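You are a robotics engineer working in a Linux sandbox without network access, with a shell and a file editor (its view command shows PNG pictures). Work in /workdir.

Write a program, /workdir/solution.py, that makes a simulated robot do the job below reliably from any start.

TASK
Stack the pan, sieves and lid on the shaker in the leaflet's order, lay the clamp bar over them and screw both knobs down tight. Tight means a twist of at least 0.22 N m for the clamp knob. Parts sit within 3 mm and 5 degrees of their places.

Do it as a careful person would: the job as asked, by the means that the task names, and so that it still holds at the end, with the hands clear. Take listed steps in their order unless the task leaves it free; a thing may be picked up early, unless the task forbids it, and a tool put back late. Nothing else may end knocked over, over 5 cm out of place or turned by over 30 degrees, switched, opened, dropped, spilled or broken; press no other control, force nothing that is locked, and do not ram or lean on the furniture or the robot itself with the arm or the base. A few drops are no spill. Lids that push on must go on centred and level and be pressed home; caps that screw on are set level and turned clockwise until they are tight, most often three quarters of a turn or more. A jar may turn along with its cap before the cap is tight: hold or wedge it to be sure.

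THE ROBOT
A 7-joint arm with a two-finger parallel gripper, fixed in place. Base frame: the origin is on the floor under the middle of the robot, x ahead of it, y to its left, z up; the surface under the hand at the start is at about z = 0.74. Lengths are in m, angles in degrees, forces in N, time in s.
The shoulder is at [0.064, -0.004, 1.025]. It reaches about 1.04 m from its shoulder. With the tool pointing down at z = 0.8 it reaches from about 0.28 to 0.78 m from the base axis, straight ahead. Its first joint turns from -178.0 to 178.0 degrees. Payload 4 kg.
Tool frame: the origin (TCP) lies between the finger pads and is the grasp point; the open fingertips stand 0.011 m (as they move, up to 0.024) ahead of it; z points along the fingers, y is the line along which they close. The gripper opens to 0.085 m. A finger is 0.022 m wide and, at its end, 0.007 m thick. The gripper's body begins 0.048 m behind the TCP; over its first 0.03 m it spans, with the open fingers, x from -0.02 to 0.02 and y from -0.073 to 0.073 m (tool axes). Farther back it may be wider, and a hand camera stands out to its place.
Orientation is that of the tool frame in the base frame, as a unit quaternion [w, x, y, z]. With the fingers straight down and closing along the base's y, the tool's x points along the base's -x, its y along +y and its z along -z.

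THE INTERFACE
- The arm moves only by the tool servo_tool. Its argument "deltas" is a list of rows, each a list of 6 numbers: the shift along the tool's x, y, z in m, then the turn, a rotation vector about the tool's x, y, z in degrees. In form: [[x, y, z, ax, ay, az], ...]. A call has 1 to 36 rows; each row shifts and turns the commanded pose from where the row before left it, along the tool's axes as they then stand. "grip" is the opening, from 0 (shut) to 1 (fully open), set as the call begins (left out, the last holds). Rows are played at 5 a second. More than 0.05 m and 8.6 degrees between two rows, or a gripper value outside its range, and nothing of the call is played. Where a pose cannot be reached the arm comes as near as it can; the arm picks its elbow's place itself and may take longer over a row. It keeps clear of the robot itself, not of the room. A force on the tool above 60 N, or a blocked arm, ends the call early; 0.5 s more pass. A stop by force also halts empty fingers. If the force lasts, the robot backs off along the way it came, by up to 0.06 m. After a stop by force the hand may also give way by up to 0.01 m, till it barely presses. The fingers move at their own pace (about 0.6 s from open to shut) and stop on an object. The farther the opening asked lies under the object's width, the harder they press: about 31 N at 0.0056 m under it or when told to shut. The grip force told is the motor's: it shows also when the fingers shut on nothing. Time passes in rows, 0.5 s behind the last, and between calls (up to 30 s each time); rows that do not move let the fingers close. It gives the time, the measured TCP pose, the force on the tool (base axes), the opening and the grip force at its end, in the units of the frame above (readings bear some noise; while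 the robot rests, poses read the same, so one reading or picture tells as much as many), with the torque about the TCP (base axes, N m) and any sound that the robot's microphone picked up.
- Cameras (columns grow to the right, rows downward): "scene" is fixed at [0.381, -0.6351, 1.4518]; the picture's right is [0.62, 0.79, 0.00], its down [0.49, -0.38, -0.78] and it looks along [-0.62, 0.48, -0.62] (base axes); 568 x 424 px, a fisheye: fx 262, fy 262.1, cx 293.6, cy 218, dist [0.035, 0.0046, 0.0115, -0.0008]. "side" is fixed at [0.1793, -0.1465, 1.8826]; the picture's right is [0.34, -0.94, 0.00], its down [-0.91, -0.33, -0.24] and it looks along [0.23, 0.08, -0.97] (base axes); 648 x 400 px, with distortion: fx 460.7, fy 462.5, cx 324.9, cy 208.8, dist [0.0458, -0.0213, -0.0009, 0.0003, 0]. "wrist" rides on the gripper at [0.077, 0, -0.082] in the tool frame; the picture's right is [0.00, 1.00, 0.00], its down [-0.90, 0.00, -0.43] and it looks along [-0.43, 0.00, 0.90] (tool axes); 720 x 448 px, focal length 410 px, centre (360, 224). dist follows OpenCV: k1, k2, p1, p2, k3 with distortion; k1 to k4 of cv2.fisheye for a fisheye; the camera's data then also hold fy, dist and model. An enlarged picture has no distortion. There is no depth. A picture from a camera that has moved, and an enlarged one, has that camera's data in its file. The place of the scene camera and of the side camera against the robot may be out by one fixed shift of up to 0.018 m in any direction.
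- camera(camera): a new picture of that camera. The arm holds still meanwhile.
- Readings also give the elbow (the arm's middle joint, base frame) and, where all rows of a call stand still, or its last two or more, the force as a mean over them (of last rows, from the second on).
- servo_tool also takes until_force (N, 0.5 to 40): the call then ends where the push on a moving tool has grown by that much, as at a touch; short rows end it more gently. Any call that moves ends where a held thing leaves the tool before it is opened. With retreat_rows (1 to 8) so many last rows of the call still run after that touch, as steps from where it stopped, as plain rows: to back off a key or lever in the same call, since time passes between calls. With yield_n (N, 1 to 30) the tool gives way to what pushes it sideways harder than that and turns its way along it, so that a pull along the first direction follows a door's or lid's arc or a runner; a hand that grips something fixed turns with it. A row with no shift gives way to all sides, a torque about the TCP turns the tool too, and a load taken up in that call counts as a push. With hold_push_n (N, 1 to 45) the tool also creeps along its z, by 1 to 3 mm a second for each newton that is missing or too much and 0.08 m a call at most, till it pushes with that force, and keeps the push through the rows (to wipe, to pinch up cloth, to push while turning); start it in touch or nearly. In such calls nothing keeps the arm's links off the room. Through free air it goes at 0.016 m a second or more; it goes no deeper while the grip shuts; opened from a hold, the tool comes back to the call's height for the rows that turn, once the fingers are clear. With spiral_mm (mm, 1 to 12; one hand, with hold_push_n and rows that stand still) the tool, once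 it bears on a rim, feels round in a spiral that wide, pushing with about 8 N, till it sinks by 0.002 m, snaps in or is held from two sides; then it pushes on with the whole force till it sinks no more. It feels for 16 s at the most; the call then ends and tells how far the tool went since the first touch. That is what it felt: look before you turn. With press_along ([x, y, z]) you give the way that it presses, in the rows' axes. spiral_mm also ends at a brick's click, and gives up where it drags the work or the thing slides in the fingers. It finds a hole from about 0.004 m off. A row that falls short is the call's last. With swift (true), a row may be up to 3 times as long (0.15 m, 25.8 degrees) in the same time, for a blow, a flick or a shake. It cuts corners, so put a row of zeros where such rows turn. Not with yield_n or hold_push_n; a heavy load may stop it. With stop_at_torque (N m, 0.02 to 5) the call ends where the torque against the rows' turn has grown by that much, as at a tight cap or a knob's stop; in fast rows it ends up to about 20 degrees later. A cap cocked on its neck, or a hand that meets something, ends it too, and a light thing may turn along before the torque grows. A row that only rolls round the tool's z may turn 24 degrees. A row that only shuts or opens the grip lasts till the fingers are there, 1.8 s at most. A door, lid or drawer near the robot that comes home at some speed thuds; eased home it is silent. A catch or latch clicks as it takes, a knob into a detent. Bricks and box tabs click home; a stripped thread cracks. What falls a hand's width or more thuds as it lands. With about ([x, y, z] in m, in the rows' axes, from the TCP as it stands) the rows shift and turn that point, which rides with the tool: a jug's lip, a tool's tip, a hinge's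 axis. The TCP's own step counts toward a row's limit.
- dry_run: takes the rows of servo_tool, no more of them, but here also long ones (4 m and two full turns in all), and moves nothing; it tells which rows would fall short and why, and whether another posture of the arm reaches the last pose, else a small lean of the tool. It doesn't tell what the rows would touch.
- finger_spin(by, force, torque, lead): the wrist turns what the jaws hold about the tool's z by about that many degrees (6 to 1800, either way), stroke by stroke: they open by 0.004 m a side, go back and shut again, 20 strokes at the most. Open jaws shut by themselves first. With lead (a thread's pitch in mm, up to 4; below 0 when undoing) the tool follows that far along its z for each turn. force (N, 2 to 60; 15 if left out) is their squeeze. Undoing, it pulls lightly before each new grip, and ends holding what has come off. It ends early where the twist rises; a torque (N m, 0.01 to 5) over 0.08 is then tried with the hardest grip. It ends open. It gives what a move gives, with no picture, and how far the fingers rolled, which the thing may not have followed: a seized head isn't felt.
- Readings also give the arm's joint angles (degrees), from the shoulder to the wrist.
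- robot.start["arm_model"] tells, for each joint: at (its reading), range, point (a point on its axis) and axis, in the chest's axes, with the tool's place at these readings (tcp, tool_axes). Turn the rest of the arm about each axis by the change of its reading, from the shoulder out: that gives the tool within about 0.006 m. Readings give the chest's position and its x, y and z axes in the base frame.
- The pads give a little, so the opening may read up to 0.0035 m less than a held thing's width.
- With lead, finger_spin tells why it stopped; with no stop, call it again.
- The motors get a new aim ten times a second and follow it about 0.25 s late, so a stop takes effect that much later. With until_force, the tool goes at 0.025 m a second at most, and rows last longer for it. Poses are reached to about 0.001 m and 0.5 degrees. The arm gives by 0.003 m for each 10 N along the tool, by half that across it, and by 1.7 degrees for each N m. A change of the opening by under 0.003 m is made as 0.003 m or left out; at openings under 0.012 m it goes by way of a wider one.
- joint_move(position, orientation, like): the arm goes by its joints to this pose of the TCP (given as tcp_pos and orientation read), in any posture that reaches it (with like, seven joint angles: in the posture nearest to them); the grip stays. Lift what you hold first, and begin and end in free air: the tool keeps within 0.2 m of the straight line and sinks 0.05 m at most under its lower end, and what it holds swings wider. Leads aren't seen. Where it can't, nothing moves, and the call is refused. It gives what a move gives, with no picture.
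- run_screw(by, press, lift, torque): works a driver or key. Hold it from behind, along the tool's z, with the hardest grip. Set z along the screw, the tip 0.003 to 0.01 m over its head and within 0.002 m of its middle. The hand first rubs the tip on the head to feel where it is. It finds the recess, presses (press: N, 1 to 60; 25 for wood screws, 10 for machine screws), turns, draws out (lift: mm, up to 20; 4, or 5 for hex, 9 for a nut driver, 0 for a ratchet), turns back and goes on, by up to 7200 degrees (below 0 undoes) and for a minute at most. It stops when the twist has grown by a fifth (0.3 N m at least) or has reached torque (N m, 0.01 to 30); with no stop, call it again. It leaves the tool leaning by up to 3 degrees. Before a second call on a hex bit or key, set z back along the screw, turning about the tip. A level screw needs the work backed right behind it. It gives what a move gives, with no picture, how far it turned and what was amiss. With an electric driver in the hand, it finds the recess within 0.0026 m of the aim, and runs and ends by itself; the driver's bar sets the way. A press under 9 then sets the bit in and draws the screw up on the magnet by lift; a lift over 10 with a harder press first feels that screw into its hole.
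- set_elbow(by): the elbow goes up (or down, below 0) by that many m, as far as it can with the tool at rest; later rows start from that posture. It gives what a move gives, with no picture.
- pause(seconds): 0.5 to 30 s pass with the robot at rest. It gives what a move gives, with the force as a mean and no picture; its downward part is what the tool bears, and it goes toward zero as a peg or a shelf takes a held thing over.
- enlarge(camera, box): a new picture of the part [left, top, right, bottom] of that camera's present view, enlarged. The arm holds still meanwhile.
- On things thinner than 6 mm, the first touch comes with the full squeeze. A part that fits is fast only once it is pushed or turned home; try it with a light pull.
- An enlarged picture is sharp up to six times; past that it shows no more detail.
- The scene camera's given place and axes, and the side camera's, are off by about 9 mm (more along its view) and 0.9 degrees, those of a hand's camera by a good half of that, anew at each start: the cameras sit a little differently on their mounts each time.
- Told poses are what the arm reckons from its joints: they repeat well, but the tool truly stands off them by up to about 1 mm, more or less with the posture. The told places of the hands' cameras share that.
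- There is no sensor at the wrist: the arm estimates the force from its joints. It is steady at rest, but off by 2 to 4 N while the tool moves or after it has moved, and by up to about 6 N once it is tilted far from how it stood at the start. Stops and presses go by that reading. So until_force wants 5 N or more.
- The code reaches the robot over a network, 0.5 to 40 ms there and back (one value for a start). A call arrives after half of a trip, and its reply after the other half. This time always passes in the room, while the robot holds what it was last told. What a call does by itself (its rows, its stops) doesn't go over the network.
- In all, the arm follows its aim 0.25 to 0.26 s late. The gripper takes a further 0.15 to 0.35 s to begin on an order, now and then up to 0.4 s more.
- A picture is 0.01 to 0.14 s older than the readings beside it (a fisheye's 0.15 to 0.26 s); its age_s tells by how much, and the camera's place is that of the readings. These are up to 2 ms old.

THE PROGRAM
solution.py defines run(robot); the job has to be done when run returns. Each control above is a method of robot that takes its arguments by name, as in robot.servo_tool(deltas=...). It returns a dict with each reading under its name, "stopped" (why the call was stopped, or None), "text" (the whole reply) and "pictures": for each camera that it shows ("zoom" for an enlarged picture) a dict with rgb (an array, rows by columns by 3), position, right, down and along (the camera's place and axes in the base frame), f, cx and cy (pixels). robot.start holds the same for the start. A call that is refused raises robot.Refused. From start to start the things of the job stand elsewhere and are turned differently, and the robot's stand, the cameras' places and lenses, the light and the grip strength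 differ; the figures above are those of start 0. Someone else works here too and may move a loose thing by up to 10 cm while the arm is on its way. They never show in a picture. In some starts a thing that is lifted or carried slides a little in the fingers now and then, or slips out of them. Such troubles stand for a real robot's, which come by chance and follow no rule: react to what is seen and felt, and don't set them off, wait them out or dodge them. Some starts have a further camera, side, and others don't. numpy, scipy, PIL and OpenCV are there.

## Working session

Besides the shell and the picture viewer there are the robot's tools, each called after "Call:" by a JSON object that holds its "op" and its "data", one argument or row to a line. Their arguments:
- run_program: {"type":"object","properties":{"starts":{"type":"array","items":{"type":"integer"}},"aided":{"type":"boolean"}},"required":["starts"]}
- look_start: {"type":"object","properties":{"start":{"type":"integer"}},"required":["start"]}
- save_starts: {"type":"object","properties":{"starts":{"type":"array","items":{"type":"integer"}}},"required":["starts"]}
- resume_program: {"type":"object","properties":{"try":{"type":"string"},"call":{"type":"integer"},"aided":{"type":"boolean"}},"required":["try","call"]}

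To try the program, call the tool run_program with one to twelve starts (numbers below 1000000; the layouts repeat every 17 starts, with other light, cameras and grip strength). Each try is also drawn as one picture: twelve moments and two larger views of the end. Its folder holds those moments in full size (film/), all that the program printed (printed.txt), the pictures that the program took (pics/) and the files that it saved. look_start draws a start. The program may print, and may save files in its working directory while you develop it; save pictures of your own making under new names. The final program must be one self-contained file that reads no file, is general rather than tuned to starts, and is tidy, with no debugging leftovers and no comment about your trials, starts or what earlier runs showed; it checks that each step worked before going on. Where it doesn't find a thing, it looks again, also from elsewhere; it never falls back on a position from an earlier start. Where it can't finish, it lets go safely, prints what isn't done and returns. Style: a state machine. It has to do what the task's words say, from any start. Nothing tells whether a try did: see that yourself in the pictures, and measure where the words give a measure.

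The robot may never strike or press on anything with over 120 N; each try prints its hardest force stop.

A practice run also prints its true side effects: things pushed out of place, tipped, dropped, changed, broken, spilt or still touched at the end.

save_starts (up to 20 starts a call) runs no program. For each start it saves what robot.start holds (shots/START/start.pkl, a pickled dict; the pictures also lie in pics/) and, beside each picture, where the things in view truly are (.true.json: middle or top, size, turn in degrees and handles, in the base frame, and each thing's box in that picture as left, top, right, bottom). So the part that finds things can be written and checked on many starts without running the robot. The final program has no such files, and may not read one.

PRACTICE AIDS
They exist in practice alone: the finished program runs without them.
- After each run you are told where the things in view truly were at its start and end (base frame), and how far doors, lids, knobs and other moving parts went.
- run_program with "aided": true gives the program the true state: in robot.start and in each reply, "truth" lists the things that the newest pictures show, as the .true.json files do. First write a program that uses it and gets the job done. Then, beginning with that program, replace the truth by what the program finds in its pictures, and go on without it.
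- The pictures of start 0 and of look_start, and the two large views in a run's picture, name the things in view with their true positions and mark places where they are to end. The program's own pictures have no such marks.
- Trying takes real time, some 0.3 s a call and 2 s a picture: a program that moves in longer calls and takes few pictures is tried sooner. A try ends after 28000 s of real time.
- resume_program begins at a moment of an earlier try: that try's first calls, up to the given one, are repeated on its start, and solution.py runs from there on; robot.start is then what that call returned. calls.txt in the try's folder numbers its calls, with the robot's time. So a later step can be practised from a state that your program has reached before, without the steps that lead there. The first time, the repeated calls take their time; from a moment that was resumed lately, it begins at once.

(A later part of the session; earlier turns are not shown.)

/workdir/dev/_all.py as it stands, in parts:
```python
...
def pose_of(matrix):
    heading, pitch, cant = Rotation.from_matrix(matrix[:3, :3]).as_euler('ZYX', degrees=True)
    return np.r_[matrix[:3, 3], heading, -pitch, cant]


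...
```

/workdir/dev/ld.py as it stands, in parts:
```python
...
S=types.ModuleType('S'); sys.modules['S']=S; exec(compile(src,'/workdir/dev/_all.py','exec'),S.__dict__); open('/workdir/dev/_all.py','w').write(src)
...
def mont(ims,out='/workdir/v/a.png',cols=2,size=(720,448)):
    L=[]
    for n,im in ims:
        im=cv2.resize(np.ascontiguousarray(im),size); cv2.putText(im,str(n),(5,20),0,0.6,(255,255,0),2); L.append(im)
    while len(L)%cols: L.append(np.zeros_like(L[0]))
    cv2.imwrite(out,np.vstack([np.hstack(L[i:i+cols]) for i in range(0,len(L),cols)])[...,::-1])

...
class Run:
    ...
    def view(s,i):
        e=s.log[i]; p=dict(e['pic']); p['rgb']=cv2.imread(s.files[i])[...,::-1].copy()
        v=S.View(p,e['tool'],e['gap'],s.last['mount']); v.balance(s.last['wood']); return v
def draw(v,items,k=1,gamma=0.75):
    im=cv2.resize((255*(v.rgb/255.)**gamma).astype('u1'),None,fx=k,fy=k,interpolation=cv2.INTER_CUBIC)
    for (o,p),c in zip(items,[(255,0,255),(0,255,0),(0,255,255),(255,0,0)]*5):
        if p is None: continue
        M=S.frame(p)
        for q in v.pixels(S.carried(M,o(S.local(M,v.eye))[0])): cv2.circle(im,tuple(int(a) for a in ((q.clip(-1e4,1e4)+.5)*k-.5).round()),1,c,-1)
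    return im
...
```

View /workdir/v/a.png

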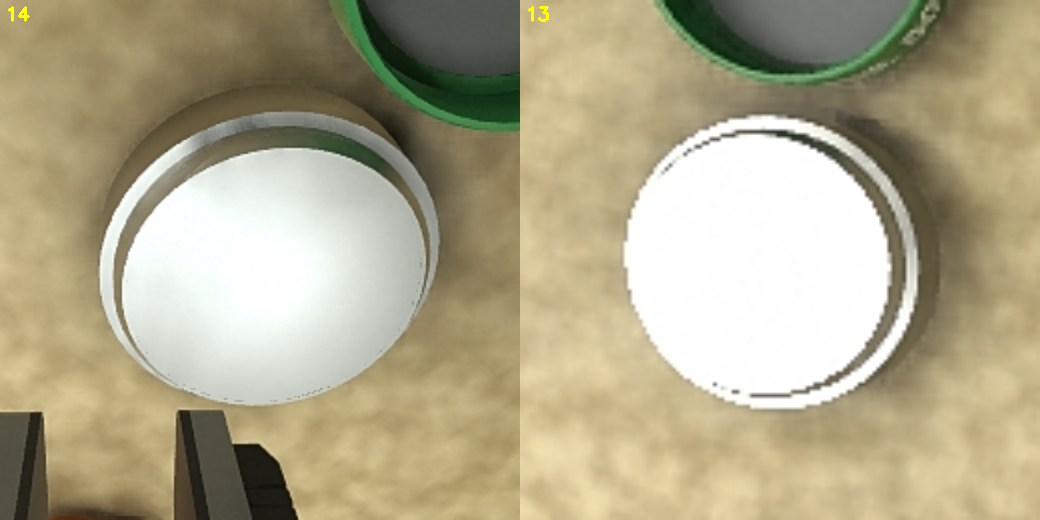

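Call:
{"op": "run_program", "data": {
  "starts": [102,107,110,111,112,113,114,115,116,117,118,119],
  "aided": true
}}

```text
start 102: the program ran to its end; ended at 1020 s after 323 calls; force stops 0; side effects: none; picture: runs/016_start102/film.png
truly, at the start (base frame, m): catch pan middle [0.474, 0.138, 0.752], turned -76.0 degrees; purple sieve middle [0.291, 0.157, 0.752], turned 165.0 degrees; blue sieve middle [0.427, -0.28, 0.752], turned -178.0 degrees; green sieve middle [0.524, 0.349, 0.752], turned 147.0 degrees; yellow sieve middle [0.265, -0.241, 0.752], turned 42.0 degrees; orange sieve middle [0.302, 0.282, 0.752], turned -4.0 degrees; red sieve middle [0.455, -0.453, 0.752], turned 48.0 degrees; white sieve middle [0.257, 0.007, 0.752], turned 48.0 degrees; sieve lid middle [0.308, -0.462, 0.754], turned -167.0 degrees; clamp bar middle [0.663, -0.223, 0.746], turned 159.0 degrees; clamp knob middle [0.272, -0.099, 0.75], turned -111.0 degrees; clamp knob middle [0.626, -0.021, 0.75], turned 107.0 degrees; leaflet middle [0.74, 0.267, 0.873], turned -85.0 degrees
truly, at the end (base frame, m): catch pan middle [0.39, -0.1, 0.808], turned -147.0 degrees; purple sieve middle [0.39, -0.1, 0.826], turned 65.0 degrees; blue sieve middle [0.391, -0.1, 0.844], turned 145.0 degrees; green sieve middle [0.39, -0.1, 0.862], turned 9.0 degrees; yellow sieve middle [0.39, -0.1, 0.88], turned 1.0 degrees; orange sieve middle [0.39, -0.101, 0.898], turned -95.0 degrees; red sieve middle [0.39, -0.1, 0.916], turned 59.0 degrees; white sieve middle [0.39, -0.1, 0.934], turned 30.0 degrees; sieve lid middle [0.391, -0.1, 0.953], turned -125.0 degrees; clamp bar middle [0.39, -0.1, 0.957], turned 90.0 degrees; clamp knob middle [0.39,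 -0.025, 0.973], turned -35.0 degrees; clamp knob middle [0.39, -0.175, 0.973], turned 57.0 degrees
#100 CARRY green sieve - slip z117
#179 CARRY red sieve - slip z118

start 107: the program ran to its end; ended at 995 s after 302 calls; force stops 0; side effects: none; picture: runs/016_start107/film.png
truly, at the start (base frame, m): catch pan middle [0.725, 0.11, 0.752], turned -81.0 degrees; purple sieve middle [0.59, 0.1, 0.752], turned 83.0 degrees; blue sieve middle [0.446, -0.09, 0.752], turned -177.0 degrees; green sieve middle [0.727, 0.245, 0.752], turned -78.0 degrees; yellow sieve middle [0.502, -0.477, 0.752], turned 45.0 degrees; orange sieve middle [0.746, -0.035, 0.752], turned 115.0 degrees; red sieve middle [0.801, -0.438, 0.752], turned -119.0 degrees; white sieve middle [0.435, 0.036, 0.752], turned 34.0 degrees; sieve lid middle [0.586, -0.354, 0.754], turned -78.0 degrees; clamp bar middle [0.785, -0.232, 0.746], turned -92.0 degrees; clamp knob middle [0.433, -0.203, 0.75], turned -63.0 degrees; clamp knob middle [0.579, 0.261, 0.75], turned -163.0 degrees
truly, at the end (base frame, m): catch pan middle [0.591, -0.101, 0.808], turned 169.0 degrees; purple sieve middle [0.591, -0.101, 0.826], turned -14.0 degrees; blue sieve middle [0.591, -0.1, 0.844], turned 92.0 degrees; green sieve middle [0.591, -0.1, 0.862], turned -176.0 degrees; yellow sieve middle [0.591, -0.1, 0.88], turned 26.0 degrees; orange sieve middle [0.591, -0.1, 0.898], turned 77.0 degrees; red sieve middle [0.591, -0.1, 0.916], turned -124.0 degrees; white sieve middle [0.59, -0.099, 0.934], turned -9.0 degrees; sieve lid middle [0.59, -0.099, 0.953], turned -54.0 degrees; clamp bar middle [0.591, -0.1, 0.957], turned -90.0 degrees; clamp knob middle [0.59, -0.025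, 0.973], turned -97.0 degrees; clamp knob middle [0.59, -0.175, 0.973], turned 132.0 degrees
#29 PICK pan - the pan is not gripped

start 110: the program ran to its end; ended at 1015 s after 324 calls; force stops 0; side effects: none; picture: runs/016_start110/film.png
truly, at the start (base frame, m): catch pan middle [0.685, 0.105, 0.752], turned -91.0 degrees; purple sieve middle [0.419, 0.066, 0.752], turned -32.0 degrees; blue sieve middle [0.672, -0.388, 0.752], turned -2.0 degrees; green sieve middle [0.44, 0.355, 0.752], turned 166.0 degrees; yellow sieve middle [0.403, -0.373, 0.752], turned -117.0 degrees; orange sieve middle [0.593, 0.3, 0.752], turned 1.0 degrees; red sieve middle [0.762, -0.153, 0.752], turned -21.0 degrees; white sieve middle [0.477, 0.236, 0.752], turned -20.0 degrees; sieve lid middle [0.523, -0.405, 0.754], turned -1.0 degrees; clamp bar middle [0.647, -0.191, 0.746], turned 91.0 degrees; clamp knob middle [0.482, -0.286, 0.75], turned -5.0 degrees; clamp knob middle [0.59, 0.19, 0.75], turned -153.0 degrees
truly, at the end (base frame, m): catch pan middle [0.54, 0.0, 0.808], turned -43.0 degrees; purple sieve middle [0.541, -0.001, 0.826], turned -128.0 degrees; blue sieve middle [0.541, 0.0, 0.844], turned -87.0 degrees; green sieve middle [0.541, 0.001, 0.862], turned -159.0 degrees; yellow sieve middle [0.54, 0.001, 0.88], turned -7.0 degrees; orange sieve middle [0.541, 0.001, 0.898], turned 12.0 degrees; red sieve middle [0.54, 0.0, 0.916], turned 15.0 degrees; white sieve middle [0.541, 0.001, 0.934], turned -15.0 degrees; sieve lid middle [0.54, 0.0, 0.953], turned 38.0 degrees; clamp bar middle [0.54, -0.001, 0.957], turned 90.0 degrees; clamp knob middle [0.54, 0.075, 0.973], turned -27.0 degrees; clamp knob middle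 [0.54, -0.075, 0.973], turned 135.0 degrees
#95 PICK green sieve - slip z116
#262 CARRY knob - the knob is not seen in the fingers
#263 CARRY knob - the knob is not seen in the fingers
#264 CARRY knob - the knob is not seen in the fingers

start 111: the program ran to its end; ended at 999 s after 297 calls; force stops 0; side effects: none; picture: runs/016_start111/film.png
truly, at the start (base frame, m): catch pan middle [0.476, -0.022, 0.752], turned 82.0 degrees; purple sieve middle [0.314, 0.152, 0.752], turned -75.0 degrees; blue sieve middle [0.545, -0.331, 0.752], turned 168.0 degrees; green sieve middle [0.536, 0.166, 0.752], turned 94.0 degrees; yellow sieve middle [0.308, -0.609, 0.752], turned -162.0 degrees; orange sieve middle [0.429, 0.137, 0.752], turned -94.0 degrees; red sieve middle [0.514, -0.58, 0.752], turned 65.0 degrees; white sieve middle [0.304, -0.274, 0.752], turned -91.0 degrees; sieve lid middle [0.326, -0.457, 0.754], turned -65.0 degrees; clamp bar middle [0.654, -0.214, 0.746], turned 10.0 degrees; clamp knob middle [0.541, -0.461, 0.75], turned -23.0 degrees; clamp knob middle [0.294, 0.017, 0.75], turned -70.0 degrees
truly, at the end (base frame, m): catch pan middle [0.441, -0.2, 0.808], turned 29.0 degrees; purple sieve middle [0.44, -0.2, 0.826], turned 165.0 degrees; blue sieve middle [0.441, -0.201, 0.844], turned 114.0 degrees; green sieve middle [0.44, -0.2, 0.862], turned -3.0 degrees; yellow sieve middle [0.44, -0.2, 0.88], turned -174.0 degrees; orange sieve middle [0.44, -0.2, 0.898], turned -153.0 degrees; red sieve middle [0.441, -0.2, 0.916], turned 125.0 degrees; white sieve middle [0.441, -0.2, 0.934], turned -79.0 degrees; sieve lid middle [0.441, -0.199, 0.953], turned -34.0 degrees; clamp bar middle [0.44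, -0.201, 0.957], turned -90.0 degrees; clamp knob middle [0.44, -0.275, 0.973], turned -70.0 degrees; clamp knob middle [0.44, -0.125, 0.973], turned -117.0 degrees

start 112: the program ran to its end; ended at 1053 s after 348 calls; force stops 0; side effects: none; picture: runs/016_start112/film.png
truly, at the start (base frame, m): catch pan middle [0.455, 0.161, 0.752], turned 74.0 degrees; purple sieve middle [0.578, 0.228, 0.752], turned -109.0 degrees; blue sieve middle [0.582, -0.246, 0.752], turned 77.0 degrees; green sieve middle [0.718, -0.046, 0.752], turned -71.0 degrees; yellow sieve middle [0.379, -0.455, 0.752], turned -148.0 degrees; orange sieve middle [0.612, 0.394, 0.752], turned 150.0 degrees; red sieve middle [0.717, -0.45, 0.752], turned -39.0 degrees; white sieve middle [0.389, -0.133, 0.752], turned -34.0 degrees; sieve lid middle [0.577, -0.439, 0.754], turned 143.0 degrees; clamp bar middle [0.726, -0.215, 0.746], turned 43.0 degrees; clamp knob middle [0.44, -0.241, 0.75], turned 3.0 degrees; clamp knob middle [0.447, 0.254, 0.75], turned 52.0 degrees
truly, at the end (base frame, m): catch pan middle [0.541, -0.051, 0.808], turned -23.0 degrees; purple sieve middle [0.541, -0.051, 0.826], turned 143.0 degrees; blue sieve middle [0.541, -0.051, 0.844], turned 17.0 degrees; green sieve middle [0.541, -0.051, 0.862], turned -142.0 degrees; yellow sieve middle [0.541, -0.051, 0.88], turned -160.0 degrees; orange sieve middle [0.541, -0.051, 0.898], turned 73.0 degrees; red sieve middle [0.541, -0.051, 0.916], turned -37.0 degrees; white sieve middle [0.541, -0.051, 0.934], turned -51.0 degrees; sieve lid middle [0.54, -0.051, 0.953], turned 179.0 degrees; clamp bar middle [0.54, -0.051, 0.957], turned -90.0 degrees; clamp knob middle [0.54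, -0.125, 0.973], turned 22.0 degrees; clamp knob middle [0.54, 0.025, 0.973], turned -22.0 degrees
#71 LOCATE blue sieve - the blue sieve is no longer there
#255 VERIFY bar - the bar sits askew or high
#273 VERIFY bar - the bar sits askew or high

start 113: the program ran to its end; ended at 974 s after 308 calls; force stops 0; side effects: none; picture: runs/016_start113/film.png
truly, at the start (base frame, m): catch pan middle [0.619, 0.031, 0.752], turned 48.0 degrees; purple sieve middle [0.328, 0.254, 0.752], turned 43.0 degrees; blue sieve middle [0.741, -0.126, 0.752], turned -157.0 degrees; green sieve middle [0.61, 0.212, 0.752], turned -74.0 degrees; yellow sieve middle [0.372, -0.558, 0.752], turned -80.0 degrees; orange sieve middle [0.473, 0.137, 0.752], turned 73.0 degrees; red sieve middle [0.76, -0.259, 0.752], turned -103.0 degrees; white sieve middle [0.358, 0.083, 0.752], turned -173.0 degrees; sieve lid middle [0.4, -0.285, 0.754], turned 157.0 degrees; clamp bar middle [0.599, -0.313, 0.746], turned -78.0 degrees; clamp knob middle [0.355, -0.187, 0.75], turned -28.0 degrees; clamp knob middle [0.645, -0.152, 0.75], turned -69.0 degrees
truly, at the end (base frame, m): catch pan middle [0.491, -0.15, 0.808], turned -16.0 degrees; purple sieve middle [0.49, -0.151, 0.826], turned -93.0 degrees; blue sieve middle [0.491, -0.151, 0.844], turned 125.0 degrees; green sieve middle [0.49, -0.151, 0.862], turned -176.0 degrees; yellow sieve middle [0.49, -0.15, 0.88], turned -83.0 degrees; orange sieve middle [0.49, -0.15, 0.898], turned 29.0 degrees; red sieve middle [0.49, -0.151, 0.916], turned -57.0 degrees; white sieve middle [0.49, -0.15, 0.934], turned 130.0 degrees; sieve lid middle [0.49, -0.151, 0.953], turned -107.0 degrees; clamp bar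 middle [0.49, -0.151, 0.957], turned -90.0 degrees; clamp knob middle [0.49, -0.075, 0.973], turned -42.0 degrees; clamp knob middle [0.49, -0.225, 0.973], turned -116.0 degrees
#142 PICK orange sieve - the orange sieve is not gripped

start 114: the program ran to its end; ended at 962 s after 300 calls; force stops 0; side effects: none; picture: runs/016_start114/film.png
truly, at the start (base frame, m): catch pan middle [0.556, 0.107, 0.752], turned -143.0 degrees; purple sieve middle [0.229, -0.082, 0.752], turned 81.0 degrees; blue sieve middle [0.482, -0.305, 0.752], turned -117.0 degrees; green sieve middle [0.534, 0.236, 0.752], turned -100.0 degrees; yellow sieve middle [0.258, -0.377, 0.752], turned -148.0 degrees; orange sieve middle [0.294, 0.166, 0.752], turned -91.0 degrees; red sieve middle [0.662, -0.206, 0.752], turned -14.0 degrees; white sieve middle [0.336, 0.048, 0.752], turned -71.0 degrees; sieve lid middle [0.392, -0.429, 0.754], turned -70.0 degrees; clamp bar middle [0.566, -0.505, 0.746], turned -170.0 degrees; clamp knob middle [0.263, -0.235, 0.75], turned 154.0 degrees; clamp knob middle [0.534, -0.18, 0.75], turned -164.0 degrees
truly, at the end (base frame, m): catch pan middle [0.391, -0.15, 0.808], turned 144.0 degrees; purple sieve middle [0.39, -0.15, 0.826], turned 24.0 degrees; blue sieve middle [0.391, -0.151, 0.844], turned -166.0 degrees; green sieve middle [0.391, -0.151, 0.862], turned 151.0 degrees; yellow sieve middle [0.39, -0.15, 0.88], turned -149.0 degrees; orange sieve middle [0.39, -0.15, 0.898], turned -179.0 degrees; red sieve middle [0.39, -0.15, 0.916], turned -39.0 degrees; white sieve middle [0.39, -0.15, 0.934], turned -145.0 degrees; sieve lid middle [0.39, -0.151, 0.953], turned -41.0 degrees; clamp bar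 middle [0.391, -0.15, 0.957], turned 90.0 degrees; clamp knob middle [0.39, -0.225, 0.973], turned 101.0 degrees; clamp knob middle [0.39, -0.075, 0.973], turned -155.0 degrees

start 115: the program ran to its end; ended at 1002 s after 306 calls; force stops 0; side effects: none; picture: runs/016_start115/film.png
truly, at the start (base frame, m): catch pan middle [0.525, 0.371, 0.752], turned 103.0 degrees; purple sieve middle [0.222, 0.029, 0.752], turned -12.0 degrees; blue sieve middle [0.282, -0.202, 0.752], turned 176.0 degrees; green sieve middle [0.314, 0.154, 0.752], turned -7.0 degrees; yellow sieve middle [0.292, -0.329, 0.752], turned -138.0 degrees; orange sieve middle [0.365, 0.262, 0.752], turned -102.0 degrees; red sieve middle [0.557, -0.43, 0.752], turned 127.0 degrees; white sieve middle [0.246, 0.281, 0.752], turned 157.0 degrees; sieve lid middle [0.389, -0.449, 0.754], turned 96.0 degrees; clamp bar middle [0.569, -0.24, 0.746], turned -86.0 degrees; clamp knob middle [0.184, -0.169, 0.75], turned -175.0 degrees; clamp knob middle [0.502, 0.084, 0.75], turned 78.0 degrees
truly, at the end (base frame, m): catch pan middle [0.391, 0.001, 0.808], turned 7.0 degrees; purple sieve middle [0.39, 0.001, 0.826], turned -71.0 degrees; blue sieve middle [0.39, 0.0, 0.844], turned 136.0 degrees; green sieve middle [0.39, 0.0, 0.862], turned -114.0 degrees; yellow sieve middle [0.39, 0.0, 0.88], turned -17.0 degrees; orange sieve middle [0.391, 0.0, 0.898], turned -178.0 degrees; red sieve middle [0.391, 0.0, 0.916], turned 128.0 degrees; white sieve middle [0.391, 0.0, 0.934], turned 67.0 degrees; sieve lid middle [0.39, 0.0, 0.953], turned 150.0 degrees; clamp bar middle [0.39, 0.001, 0.957], turned 90.0 degrees; clamp knob middle [0.39, -0.075, 0.973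], turned -162.0 degrees; clamp knob middle [0.39, 0.075, 0.973], turned 37.0 degrees
#136 PICK orange sieve - the orange sieve is not gripped
#140 LOCATE orange sieve - the orange sieve is no longer there

start 116: the program ran to its end; ended at 1050 s after 335 calls; force stops 0; side effects: none; picture: runs/016_start116/film.png
truly, at the start (base frame, m): catch pan middle [0.373, 0.401, 0.752], turned 83.0 degrees; purple sieve middle [0.246, 0.321, 0.752], turned 46.0 degrees; blue sieve middle [0.673, -0.268, 0.752], turned 89.0 degrees; green sieve middle [0.53, 0.268, 0.752], turned -130.0 degrees; yellow sieve middle [0.475, -0.203, 0.752], turned -89.0 degrees; orange sieve middle [0.399, 0.163, 0.752], turned -103.0 degrees; red sieve middle [0.43, -0.429, 0.752], turned -121.0 degrees; white sieve middle [0.256, 0.087, 0.752], turned -20.0 degrees; sieve lid middle [0.308, -0.372, 0.754], turned 90.0 degrees; clamp bar middle [0.6, -0.025, 0.746], turned -137.0 degrees; clamp knob middle [0.626, -0.15, 0.75], turned -135.0 degrees; clamp knob middle [0.239, 0.209, 0.75], turned 96.0 degrees
truly, at the end (base frame, m): catch pan middle [0.391, -0.05, 0.808], turned -27.0 degrees; purple sieve middle [0.39, -0.05, 0.826], turned -98.0 degrees; blue sieve middle [0.39, -0.051, 0.844], turned 18.0 degrees; green sieve middle [0.39, -0.05, 0.862], turned 122.0 degrees; yellow sieve middle [0.39, -0.051, 0.88], turned -125.0 degrees; orange sieve middle [0.39, -0.05, 0.898], turned -166.0 degrees; red sieve middle [0.39, -0.05, 0.916], turned -114.0 degrees; white sieve middle [0.39, -0.05, 0.934], turned -91.0 degrees; sieve lid middle [0.39, -0.05, 0.953], turned 138.0 degrees; clamp bar middle [0.39, -0.051, 0.957], turned 91.0 degrees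; clamp knob middle [0.39, 0.025, 0.973], turned -150.0 degrees; clamp knob middle [0.39, -0.125, 0.973], turned -4.0 degrees
#228 PICK bar - the bar is not gripped
#232 LOCATE bar - the bar is no longer there
#255 VERIFY bar - the bar sits askew or high

start 117: the program ran to its end; ended at 967 s after 295 calls; force stops 0; side effects: none; picture: runs/016_start117/film.png
truly, at the start (base frame, m): catch pan middle [0.605, 0.136, 0.752], turned 54.0 degrees; purple sieve middle [0.341, 0.398, 0.752], turned 17.0 degrees; blue sieve middle [0.468, -0.235, 0.752], turned 43.0 degrees; green sieve middle [0.531, 0.313, 0.752], turned -114.0 degrees; yellow sieve middle [0.598, -0.234, 0.752], turned -86.0 degrees; orange sieve middle [0.342, 0.052, 0.752], turned 139.0 degrees; red sieve middle [0.778, -0.202, 0.752], turned -67.0 degrees; white sieve middle [0.391, 0.231, 0.752], turned 41.0 degrees; sieve lid middle [0.47, -0.42, 0.754], turned -12.0 degrees; clamp bar middle [0.738, -0.013, 0.746], turned -180.0 degrees; clamp knob middle [0.363, -0.148, 0.75], turned 87.0 degrees; clamp knob middle [0.65, 0.242, 0.75], turned -85.0 degrees
truly, at the end (base frame, m): catch pan middle [0.49, 0.0, 0.808], turned -16.0 degrees; purple sieve middle [0.491, -0.001, 0.826], turned 46.0 degrees; blue sieve middle [0.49, -0.001, 0.844], turned 156.0 degrees; green sieve middle [0.49, -0.001, 0.862], turned 138.0 degrees; yellow sieve middle [0.49, 0.0, 0.88], turned 4.0 degrees; orange sieve middle [0.49, 0.0, 0.898], turned -171.0 degrees; red sieve middle [0.489, -0.001, 0.916], turned -73.0 degrees; white sieve middle [0.49, 0.0, 0.934], turned 40.0 degrees; sieve lid middle [0.489, 0.0, 0.953], turned 36.0 degrees; clamp bar middle [0.49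, -0.001, 0.957], turned -90.0 degrees; clamp knob middle [0.49, -0.075, 0.973], turned 74.0 degrees; clamp knob middle [0.49, 0.075, 0.973], turned -139.0 degrees

start 118: the program ran to its end; ended at 990 s after 296 calls; force stops 0; side effects: none; picture: runs/016_start118/film.png
truly, at the start (base frame, m): catch pan middle [0.59, 0.15, 0.752], turned 12.0 degrees; purple sieve middle [0.386, 0.25, 0.752], turned -176.0 degrees; blue sieve middle [0.755, -0.245, 0.752], turned -19.0 degrees; green sieve middle [0.524, 0.302, 0.752], turned -147.0 degrees; yellow sieve middle [0.367, -0.412, 0.752], turned -98.0 degrees; orange sieve middle [0.416, 0.133, 0.752], turned -95.0 degrees; red sieve middle [0.752, -0.378, 0.752], turned -25.0 degrees; white sieve middle [0.33, 0.02, 0.752], turned -10.0 degrees; sieve lid middle [0.44, -0.271, 0.754], turned 102.0 degrees; clamp bar middle [0.698, -0.061, 0.746], turned 66.0 degrees; clamp knob middle [0.321, -0.19, 0.75], turned 38.0 degrees; clamp knob middle [0.302, -0.125, 0.75], turned 49.0 degrees
truly, at the end (base frame, m): catch pan middle [0.44, -0.051, 0.808], turned -59.0 degrees; purple sieve middle [0.44, -0.05, 0.826], turned 57.0 degrees; blue sieve middle [0.441, -0.051, 0.844], turned -133.0 degrees; green sieve middle [0.441, -0.051, 0.862], turned 98.0 degrees; yellow sieve middle [0.44, -0.05, 0.88], turned -110.0 degrees; orange sieve middle [0.44, -0.05, 0.898], turned -154.0 degrees; red sieve middle [0.44, -0.05, 0.916], turned -19.0 degrees; white sieve middle [0.441, -0.05, 0.934], turned -89.0 degrees; sieve lid middle [0.441, -0.05, 0.953], turned 133.0 degrees; clamp bar middle [0.44, -0.051, 0.957], turned -90.0 degrees; clamp knob middle [0.44, 0.025, 0.973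], turned 96.0 degrees; clamp knob middle [0.44, -0.125, 0.973], turned -54.0 degrees

start 119: the program ran to its end; ended at 970 s after 297 calls; force stops 0; side effects: none; picture: runs/016_start119/film.png
truly, at the start (base frame, m): catch pan middle [0.474, 0.138, 0.752], turned -76.0 degrees; purple sieve middle [0.291, 0.157, 0.752], turned 165.0 degrees; blue sieve middle [0.427, -0.28, 0.752], turned -178.0 degrees; green sieve middle [0.524, 0.349, 0.752], turned 147.0 degrees; yellow sieve middle [0.265, -0.241, 0.752], turned 42.0 degrees; orange sieve middle [0.302, 0.282, 0.752], turned -4.0 degrees; red sieve middle [0.455, -0.453, 0.752], turned 48.0 degrees; white sieve middle [0.257, 0.007, 0.752], turned 48.0 degrees; sieve lid middle [0.308, -0.462, 0.754], turned -167.0 degrees; clamp bar middle [0.663, -0.223, 0.746], turned 159.0 degrees; clamp knob middle [0.272, -0.099, 0.75], turned -111.0 degrees; clamp knob middle [0.626, -0.021, 0.75], turned 107.0 degrees
truly, at the end (base frame, m): catch pan middle [0.391, -0.1, 0.808], turned -149.0 degrees; purple sieve middle [0.39, -0.1, 0.826], turned 74.0 degrees; blue sieve middle [0.39, -0.101, 0.844], turned 146.0 degrees; green sieve middle [0.39, -0.1, 0.862], turned 27.0 degrees; yellow sieve middle [0.39, -0.1, 0.88], turned -1.0 degrees; orange sieve middle [0.391, -0.1, 0.898], turned -93.0 degrees; red sieve middle [0.391, -0.101, 0.916], turned 53.0 degrees; white sieve middle [0.391, -0.1, 0.934], turned 29.0 degrees; sieve lid middle [0.39, -0.1, 0.953], turned -119.0 degrees; clamp bar middle [0.39, -0.1, 0.957], turned 90.0 degrees; clamp knob middle [0.39, -0.175, 0.973], turned -61.0 degrees; clamp knob middle [0.39, -0.025, 0.973], turned 83.0 degrees
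```

```bash
cd /workdir && awk '/^PICK knob/{c++} c==2' runs/016_start110/out.txt | head -22 | cut -c1-170; for r in 112 116; do grep -A22 "^CARRY bar" runs/016_start$r/out.txt | grep "held\|seat\|verify\|!!\|until" | cut -c1-190; done; grep -h "seated bar" runs/01[56]_*/out.txt
```

```text
PICK knob
   #272 servo 6  t540 [560.9 202.8 810.6  24.5  -0.1   0.1] g45.6 [0.9 0.4 0.2] [19 46 -6 84  5 51 -1]  
   #273 servo 11 {'until_force': 10} t542 [561.9 203.7 770.   25.1   0.2  -0.2] g45.6 [ 2.1 -0.1  0.9] [19 49 -5 86  6 45 -2]  
   #274 servo 4 {'grip': 0.0} t544 [562.  203.8 770.1  25.1   0.3  -0.2] g29.6 [ 2.  -0.3  1.1] [19 49 -5 86  6 45 -2]  
   #275 servo 6  t546 [561.7 202.8 785.2  25.   -0.1   0.1] g29.6 [-0.4 -0.3 -0.2] [19 48 -6 85  5 47 -1]  
   #276 servo 7  t548 [561.1 203.  850.1  25.   -0.3  -0.3] g29.6 [ 0.6  1.6 -0.8] [19 42 -6 82  5 56 -1]  
CARRY knob
   #277 pic 58
  held knob [ -0.9  -0.1 -30.3  -0.2  -0.2   0.1] -> [ -1.3   0.1 -30.7  -0.3  -0.2   0.3] 0.96
   #278 servo 10  t551 [ 560.3  202.5 1039.    25.    -0.3   -0.3] g29.6 [ 0.4  0.5 -0.3] [19 33 -6 62  4 85  0]  
   #279 servo 14  t554 [ 541.7  -73.8 1038.1  -11.4    0.3   -0.2] g29.6 [ 1.3  1.7 -0.1] [-6 25  4 76 -2 79 -1]  
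   #280 servo 3  t555 [ 541.6  -75.1 1027.   -11.8    0.3   -0.2] g29.6 [0.4 1.3 1. ] [-6 25  5 78 -2 77 -1]  
   #281 pic 59
  held knob [ -1.3   0.1 -30.7  -0.3  -0.2   0.3] -> [ -1.6   0.2 -30.5  -0.2  -0.9  -0. ] 0.95
   #282 servo 6  t557 [ 542.   -74.6 1012.1  -11.4    0.9    0.2] g29.6 [-0.1 -0.8  0.5] [-6 25  4 80 -2 74 -1]  
   #283 servo 4  t558 [ 542.1  -74.6 1009.6  -11.4    0.9   -0.3] g29.6 [0.1 1.5 0.4] [-6 25  4 80 -2 73 -1]  
SEAT knob
   #284 servo 11 {'until_force': 6} t561 [ 541.1  -75.2 1000.   -11.4    0.8   -0.3] g29.6 [0.1 1.2 1.4] [-6 26  4 82 -2 72 -1]  stopped in row 10: the force on the tool 
   #285 servo 4 {'grip': 0.5411764705882353} t562 [ 541.2  -75.1 1000.1  -11.4    0.8   -0.3] g45.6 [0.2 1.4 1. ] [-6 26  4 82 -2 72 -1]  
  seat err knob [-0.7 -0.6 -0.1  0.2 -0.  -0.3]
SCREW knob
   #286 servo 3  t564 [541.1 -75.  999.5 -11.4   0.   -0.1] g45.6 [0.4 0.4 0.3] [-6 26  4 81 -2 73 -1]  
  held bar [ -0.8   0.3 -25.5  -0.   -0.1   0.1] -> [ -1.5   0.2 -25.8  -0.1  -0.5   1.1] 0.72
  held bar [ -1.5   0.2 -25.8  -0.1  -0.5   1.1] -> [ -1.1   0.2 -25.7   0.1  -0.4   0.4] 0.69
   #252 servo 24 {'until_force': 6} t511 [541.3 -51.7 975.9 -90.    0.3  -0.2] g32.1 [-1.8  0.4  2.1] [  8  28  22  85 -10  70 -75]  
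  seat err bar [ 1.  -0.7 -0.8 -0.1 -0.1  0.2]
  seated bar [ 0.6  1.2 -3.3 -0.2 -0.4 -0. ] 0.72
  !! the bar sits askew or high
  verify err bar [ 0.6  1.2 -3.3 -0.2 -0.4 -0. ]
  held bar [ -0.2  -0.3 -25.2   0.   -0.6   0.3] -> [  0.8   0.1 -23.1   0.2  -0.5   0.6] 0.74
  held bar [  0.8   0.1 -23.1   0.2  -0.5   0.6] -> [  1.2   0.3 -23.2  -0.   -0.8   1. ] 0.68
   #270 servo 24 {'until_force': 6} t538 [540.2 -48.6 973.3 -89.5   0.8  -1.1] g32.1 [-1.2 -0.9  4.4] [  8  28  21  84 -10  70 -75]  
  seat err bar [-0.4  0.  -0.9  0.3  0.  -0.2]
  seated bar [-0.2  1.  -3.1  0.4 -0.3  0.3] 0.75
  !! the bar sits askew or high
  verify err bar [-0.2  1.  -3.1  0.4 -0.3  0.3]
  held bar [  0.4  -0.6 -25.3   0.1   0.4  -0.4] -> [  0.2   0.  -25.4   0.1   0.1  -0.2] 0.76
  held bar [  0.2   0.  -25.4   0.1   0.1  -0.2] -> [  0.5  -0.4 -25.3   0.1   0.1  -2. ] 0.69
   #288 servo 24 {'until_force': 6} t566 [538.8 -49.5 975.5 -89.5  -0.2   2.3] g32.1 [-0.8 -0.5  2.1] [  8  26  21  88 -10  66 -74]  stopped in row 23: the force on the tool changed by as mu
  seat err bar [-0.9  0.2 -0.8  0.4 -0.1  0.3]
  seated bar [-0.7  0.3 -1.6  0.3  0.2 -0.4] 0.72
  verify err bar [-0.7  0.3 -1.6  0.3  0.2 -0.4]
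  held bar [ -0.   -0.5 -25.9  -0.   -0.    0. ] -> [ -0.   -0.  -25.6   0.1  -0.6  -0.4] 0.85
  held bar [ -0.   -0.  -25.6   0.1  -0.6  -0.4] -> [ -0.2  -0.5 -26.2  -0.   -0.4   1.5] 0.73
   #252 servo 24 {'until_force': 6} t507 [390.3 -50.5 976.  -90.    0.5  -1.3] g32.0 [1.9 1.4 4.4] [ 34  11  51 112  -9  63 -70]  
  seat err bar [ 0.1 -0.4 -0.7 -0.2  0.1  0.2]
  seated bar [-0.1  0.9 -2.6 -0.2 -0.6  0.7] 0.79
  !! the bar sits askew or high
  verify err bar [-0.1  0.9 -2.6 -0.2 -0.6  0.7]
  held bar [  0.   -0.3 -25.5  -0.1   0.2   0.7] -> [ -0.1  -0.7 -25.   -0.2  -0.7   0.3] 0.75
  held bar [ -0.1  -0.7 -25.   -0.2  -0.7   0.3] -> [ -0.3  -0.3 -25.1  -0.3  -0.3   0.4] 0.72
   #274 servo 24 {'until_force': 6} t546 [389.9 -50.1 975.1 -89.4  -0.2  -0.4] g32.0 [ 1.8 -1.3  0.3] [ -2   8   8 112  -2  61 -79]  stopped in row 23: the force on the tool changed by as mu
  seat err bar [ 0.3  0.3 -0.5  0.3 -0.5 -0.1]
  seated bar [ 0.2  0.3 -0.8  0.6  0.   0.8] 0.77
  verify err bar [ 0.2  0.3 -0.8  0.6  0.   0.8]
  seated bar [ 1.2 -0.1 -1.   0.1  0.2  0.4] 0.83
  seated bar [-0.1  0.5 -0.4 -0.1  0.3  0.5] 0.84
  seated bar [ 0.8  0.9 -1.2 -0.2  0.  -0.2] 0.85
  seated bar [ 0.6  0.2 -0.6 -0.1 -0.  -0.9] 0.87
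  seated bar [-0.4 -0.5 -1.1 -0.1 -0.  -0.5] 0.79
  seated bar [-0.3  0.1 -1.1 -0.1  0.1 -1.2] 0.8
  seated bar [-0.6  0.6 -0.8  0.3  0.1 -0.2] 0.85
  seated bar [ 0.6  0.5  0.2  0.2 -0.1 -0.2] 0.88
  seated bar [-0.4 -0.2 -0.3  0.3 -0.2 -0.2] 0.83
  seated bar [ 0.2 -0.6 -1.   0.  -0.   0.8] 0.84
  seated bar [ 0.6  1.2 -3.3 -0.2 -0.4 -0. ] 0.72
  seated bar [ 0.7  1.2 -3.4 -0.2 -0.3  0.2] 0.7
  seated bar [-0.2  1.  -3.1  0.4 -0.3  0.3] 0.75
  seated bar [-0.1 -0.2 -1.3  0.4  0.2 -0.3] 0.72
  seated bar [-0.7  0.3 -1.6  0.3  0.2 -0.4] 0.72
  seated bar [ 0.2  0.  -1.5  0.2  0.1 -0.5] 0.82
  seated bar [ 1.1  0.   0.2 -0.   0.1  0.3] 0.86
  seated bar [ 0.2  0.1 -0.7  0.1  0.3  0.2] 0.85
  seated bar [-0.1  0.9 -2.6 -0.2 -0.6  0.7] 0.79
  seated bar [ 0.1  0.  -1.3 -0.1 -0.1  0.7] 0.79
  seated bar [ 0.2  0.3 -0.8  0.6  0.   0.8] 0.77
  seated bar [ 0.3 -0.5 -0.4  0.   0.   0.1] 0.86
  seated bar [ 0.3 -0.4 -0.3  0.3  0.2  0.6] 0.9
  seated bar [-0.1  0.7 -0.4 -0.   0.2 -0.5] 0.84
```

```bash
cd /workdir && awk '/^PICK knob/{c++} c==1' runs/016_start110/out.txt | head -36 | cut -c1-150; cat dev/show.py
```

```text
PICK knob
   #257 servo 5  t518 [590.4 190.5 810.   28.4   0.1   0.2] g46.7 [1.3 0.8 1.4] [16 48 -7 79  6 53  4]  
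   #258 servo 10 {'until_force': 10} t520 [588.8 190.9 769.5  28.2  -0.3  -0.1] g46.7 [0.8 0.4 1.6] [16 52 -6 80  6 49  4]  
   #259 servo 4 {'grip': 0.0} t522 [588.7 190.8 770.1  28.2  -0.3  -0.1] g29.6 [0.8 1.6 0.8] [16 52 -6 80  6 49  4]  
   #260 servo 6  t524 [589.3 190.7 785.7  28.8   0.3  -0.2] g29.6 [-0.9  2.7 -0.2] [16 50 -6 80  6 50  4]  
   #261 servo 7  t526 [589.8 190.8 850.   28.2  -0.1   0.3] g29.6 [ 0.5 -0.4  0. ] [16 45 -7 77  6 59  5]  
CARRY knob
   #262 pic 54
  held knob [  0.6  -0.4 -30.    0.2   0.3   0. ] -> [  3.    0.  -29.2   0.1   4.4  -0.3] 0.31
  !! the knob is not seen in the fingers
RECOVER knob
CARRY knob
   #263 pic 55
  held knob [  0.6  -0.4 -30.    0.2   0.3   0. ] -> [  1.1   0.2 -29.6   0.3  -1.6  -0.4] 0.34
  !! the knob is not seen in the fingers
RECOVER knob
CARRY knob
   #264 pic 56
  held knob [  0.6  -0.4 -30.    0.2   0.3   0. ] -> [  3.7   0.1 -28.7   0.2   6.2  -0.3] 0.31
  !! the knob is not seen in the fingers
RECOVER knob
PUT_BACK knob
   #265 servo 4  t528 [559.7 202.3 828.7  24.5  -0.4  -0.3] g29.6 [ 0.  -0.3  0.4] [19 44 -6 83  5 53 -2]  
   #266 servo 3  t529 [560.1 202.9 809.1  24.5  -0.4  -0.3] g29.6 [0.5 0.5 0.9] [19 46 -5 84  5 51 -2]  
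   #267 servo 19 {'until_force': 6} t532 [560.  202.6 780.7  24.5  -0.1   0.1] g29.6 [ 1.5 -0.2 -0.3] [19 48 -5 86  5 47 -2]  stopped in row 13: the f
   #268 servo 4 {'grip': 0.5411764705882353} t534 [560.1 202.7 780.8  24.5  -0.1   0.1] g45.6 [ 2.   0.1 -0.4] [19 48 -5 85  5 47 -2]  
   #269 servo 8  t536 [560.3 202.8 860.7  24.5  -0.1   0.1] g45.6 [0.2 1.8 0.6] [18 42 -6 82  5 57 -1]  
CHOOSE knob
LOCATE knob
   #270 servo 4 {'grip': 0.5411764705882353} t537 [560.2 202.7 860.6  24.5  -0.1   0.1] g45.6 [0.4 2.1 0.5] [18 42 -6 82  5 57 -1]  
   #271 pic 57
  found knob[561.3 203.2  24.9]s0.71d0.00
from ld import *
# show.py run:pic ...
ims=[]
for a in sys.argv[1:]:
    n,i=a.split(':'); r=Run(n); v=r.view(int(i)); ims.append((a,draw(v,[])))
mont(ims)
```

```bash
cd /workdir && cat > dev/t32.py <<'E'
import sys; sys.path.insert(0,'/workdir/dev')
from ld import *
R=Run('016_start110'); ims=[]
for i in (54,58):
    e=R.log[i]; v=R.view(i); print([t for t in e['truth'] if t['name']=='clamp knob'], e['tool'][:3,3])
    ims.append((i,draw(v,[(S.knob_outline,S.pose_of(v.tool@e['hold']))],2)[300:748,360:1080]))
mont(ims)
E
python3 dev/t32.py
```

```text
[{'name': 'clamp knob', 'centre': [0.482, -0.286, 0.75], 'size': [0.034, 0.029, 0.021], 'yaw': -5.0, 'tilt': 0, 'foot_top_z': [0.74, 0.761]}, {'name': 'clamp knob', 'centre': [0.591, 0.191, 0.82], 'size': [0.034, 0.029, 0.021], 'yaw': -152.0, 'tilt': 3, 'foot_top_z': [0.808, 0.831]}] [0.5898 0.1908 0.85  ]
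[{'name': 'clamp knob', 'centre': [0.482, -0.286, 0.75], 'size': [0.034, 0.029, 0.021], 'yaw': -5.0, 'tilt': 0, 'foot_top_z': [0.74, 0.761]}, {'name': 'clamp knob', 'centre': [0.56, 0.202, 0.831], 'size': [0.034, 0.029, 0.021], 'yaw': -156.0, 'tilt': 1, 'foot_top_z': [0.82, 0.841]}] [0.5611 0.203  0.8501]
```

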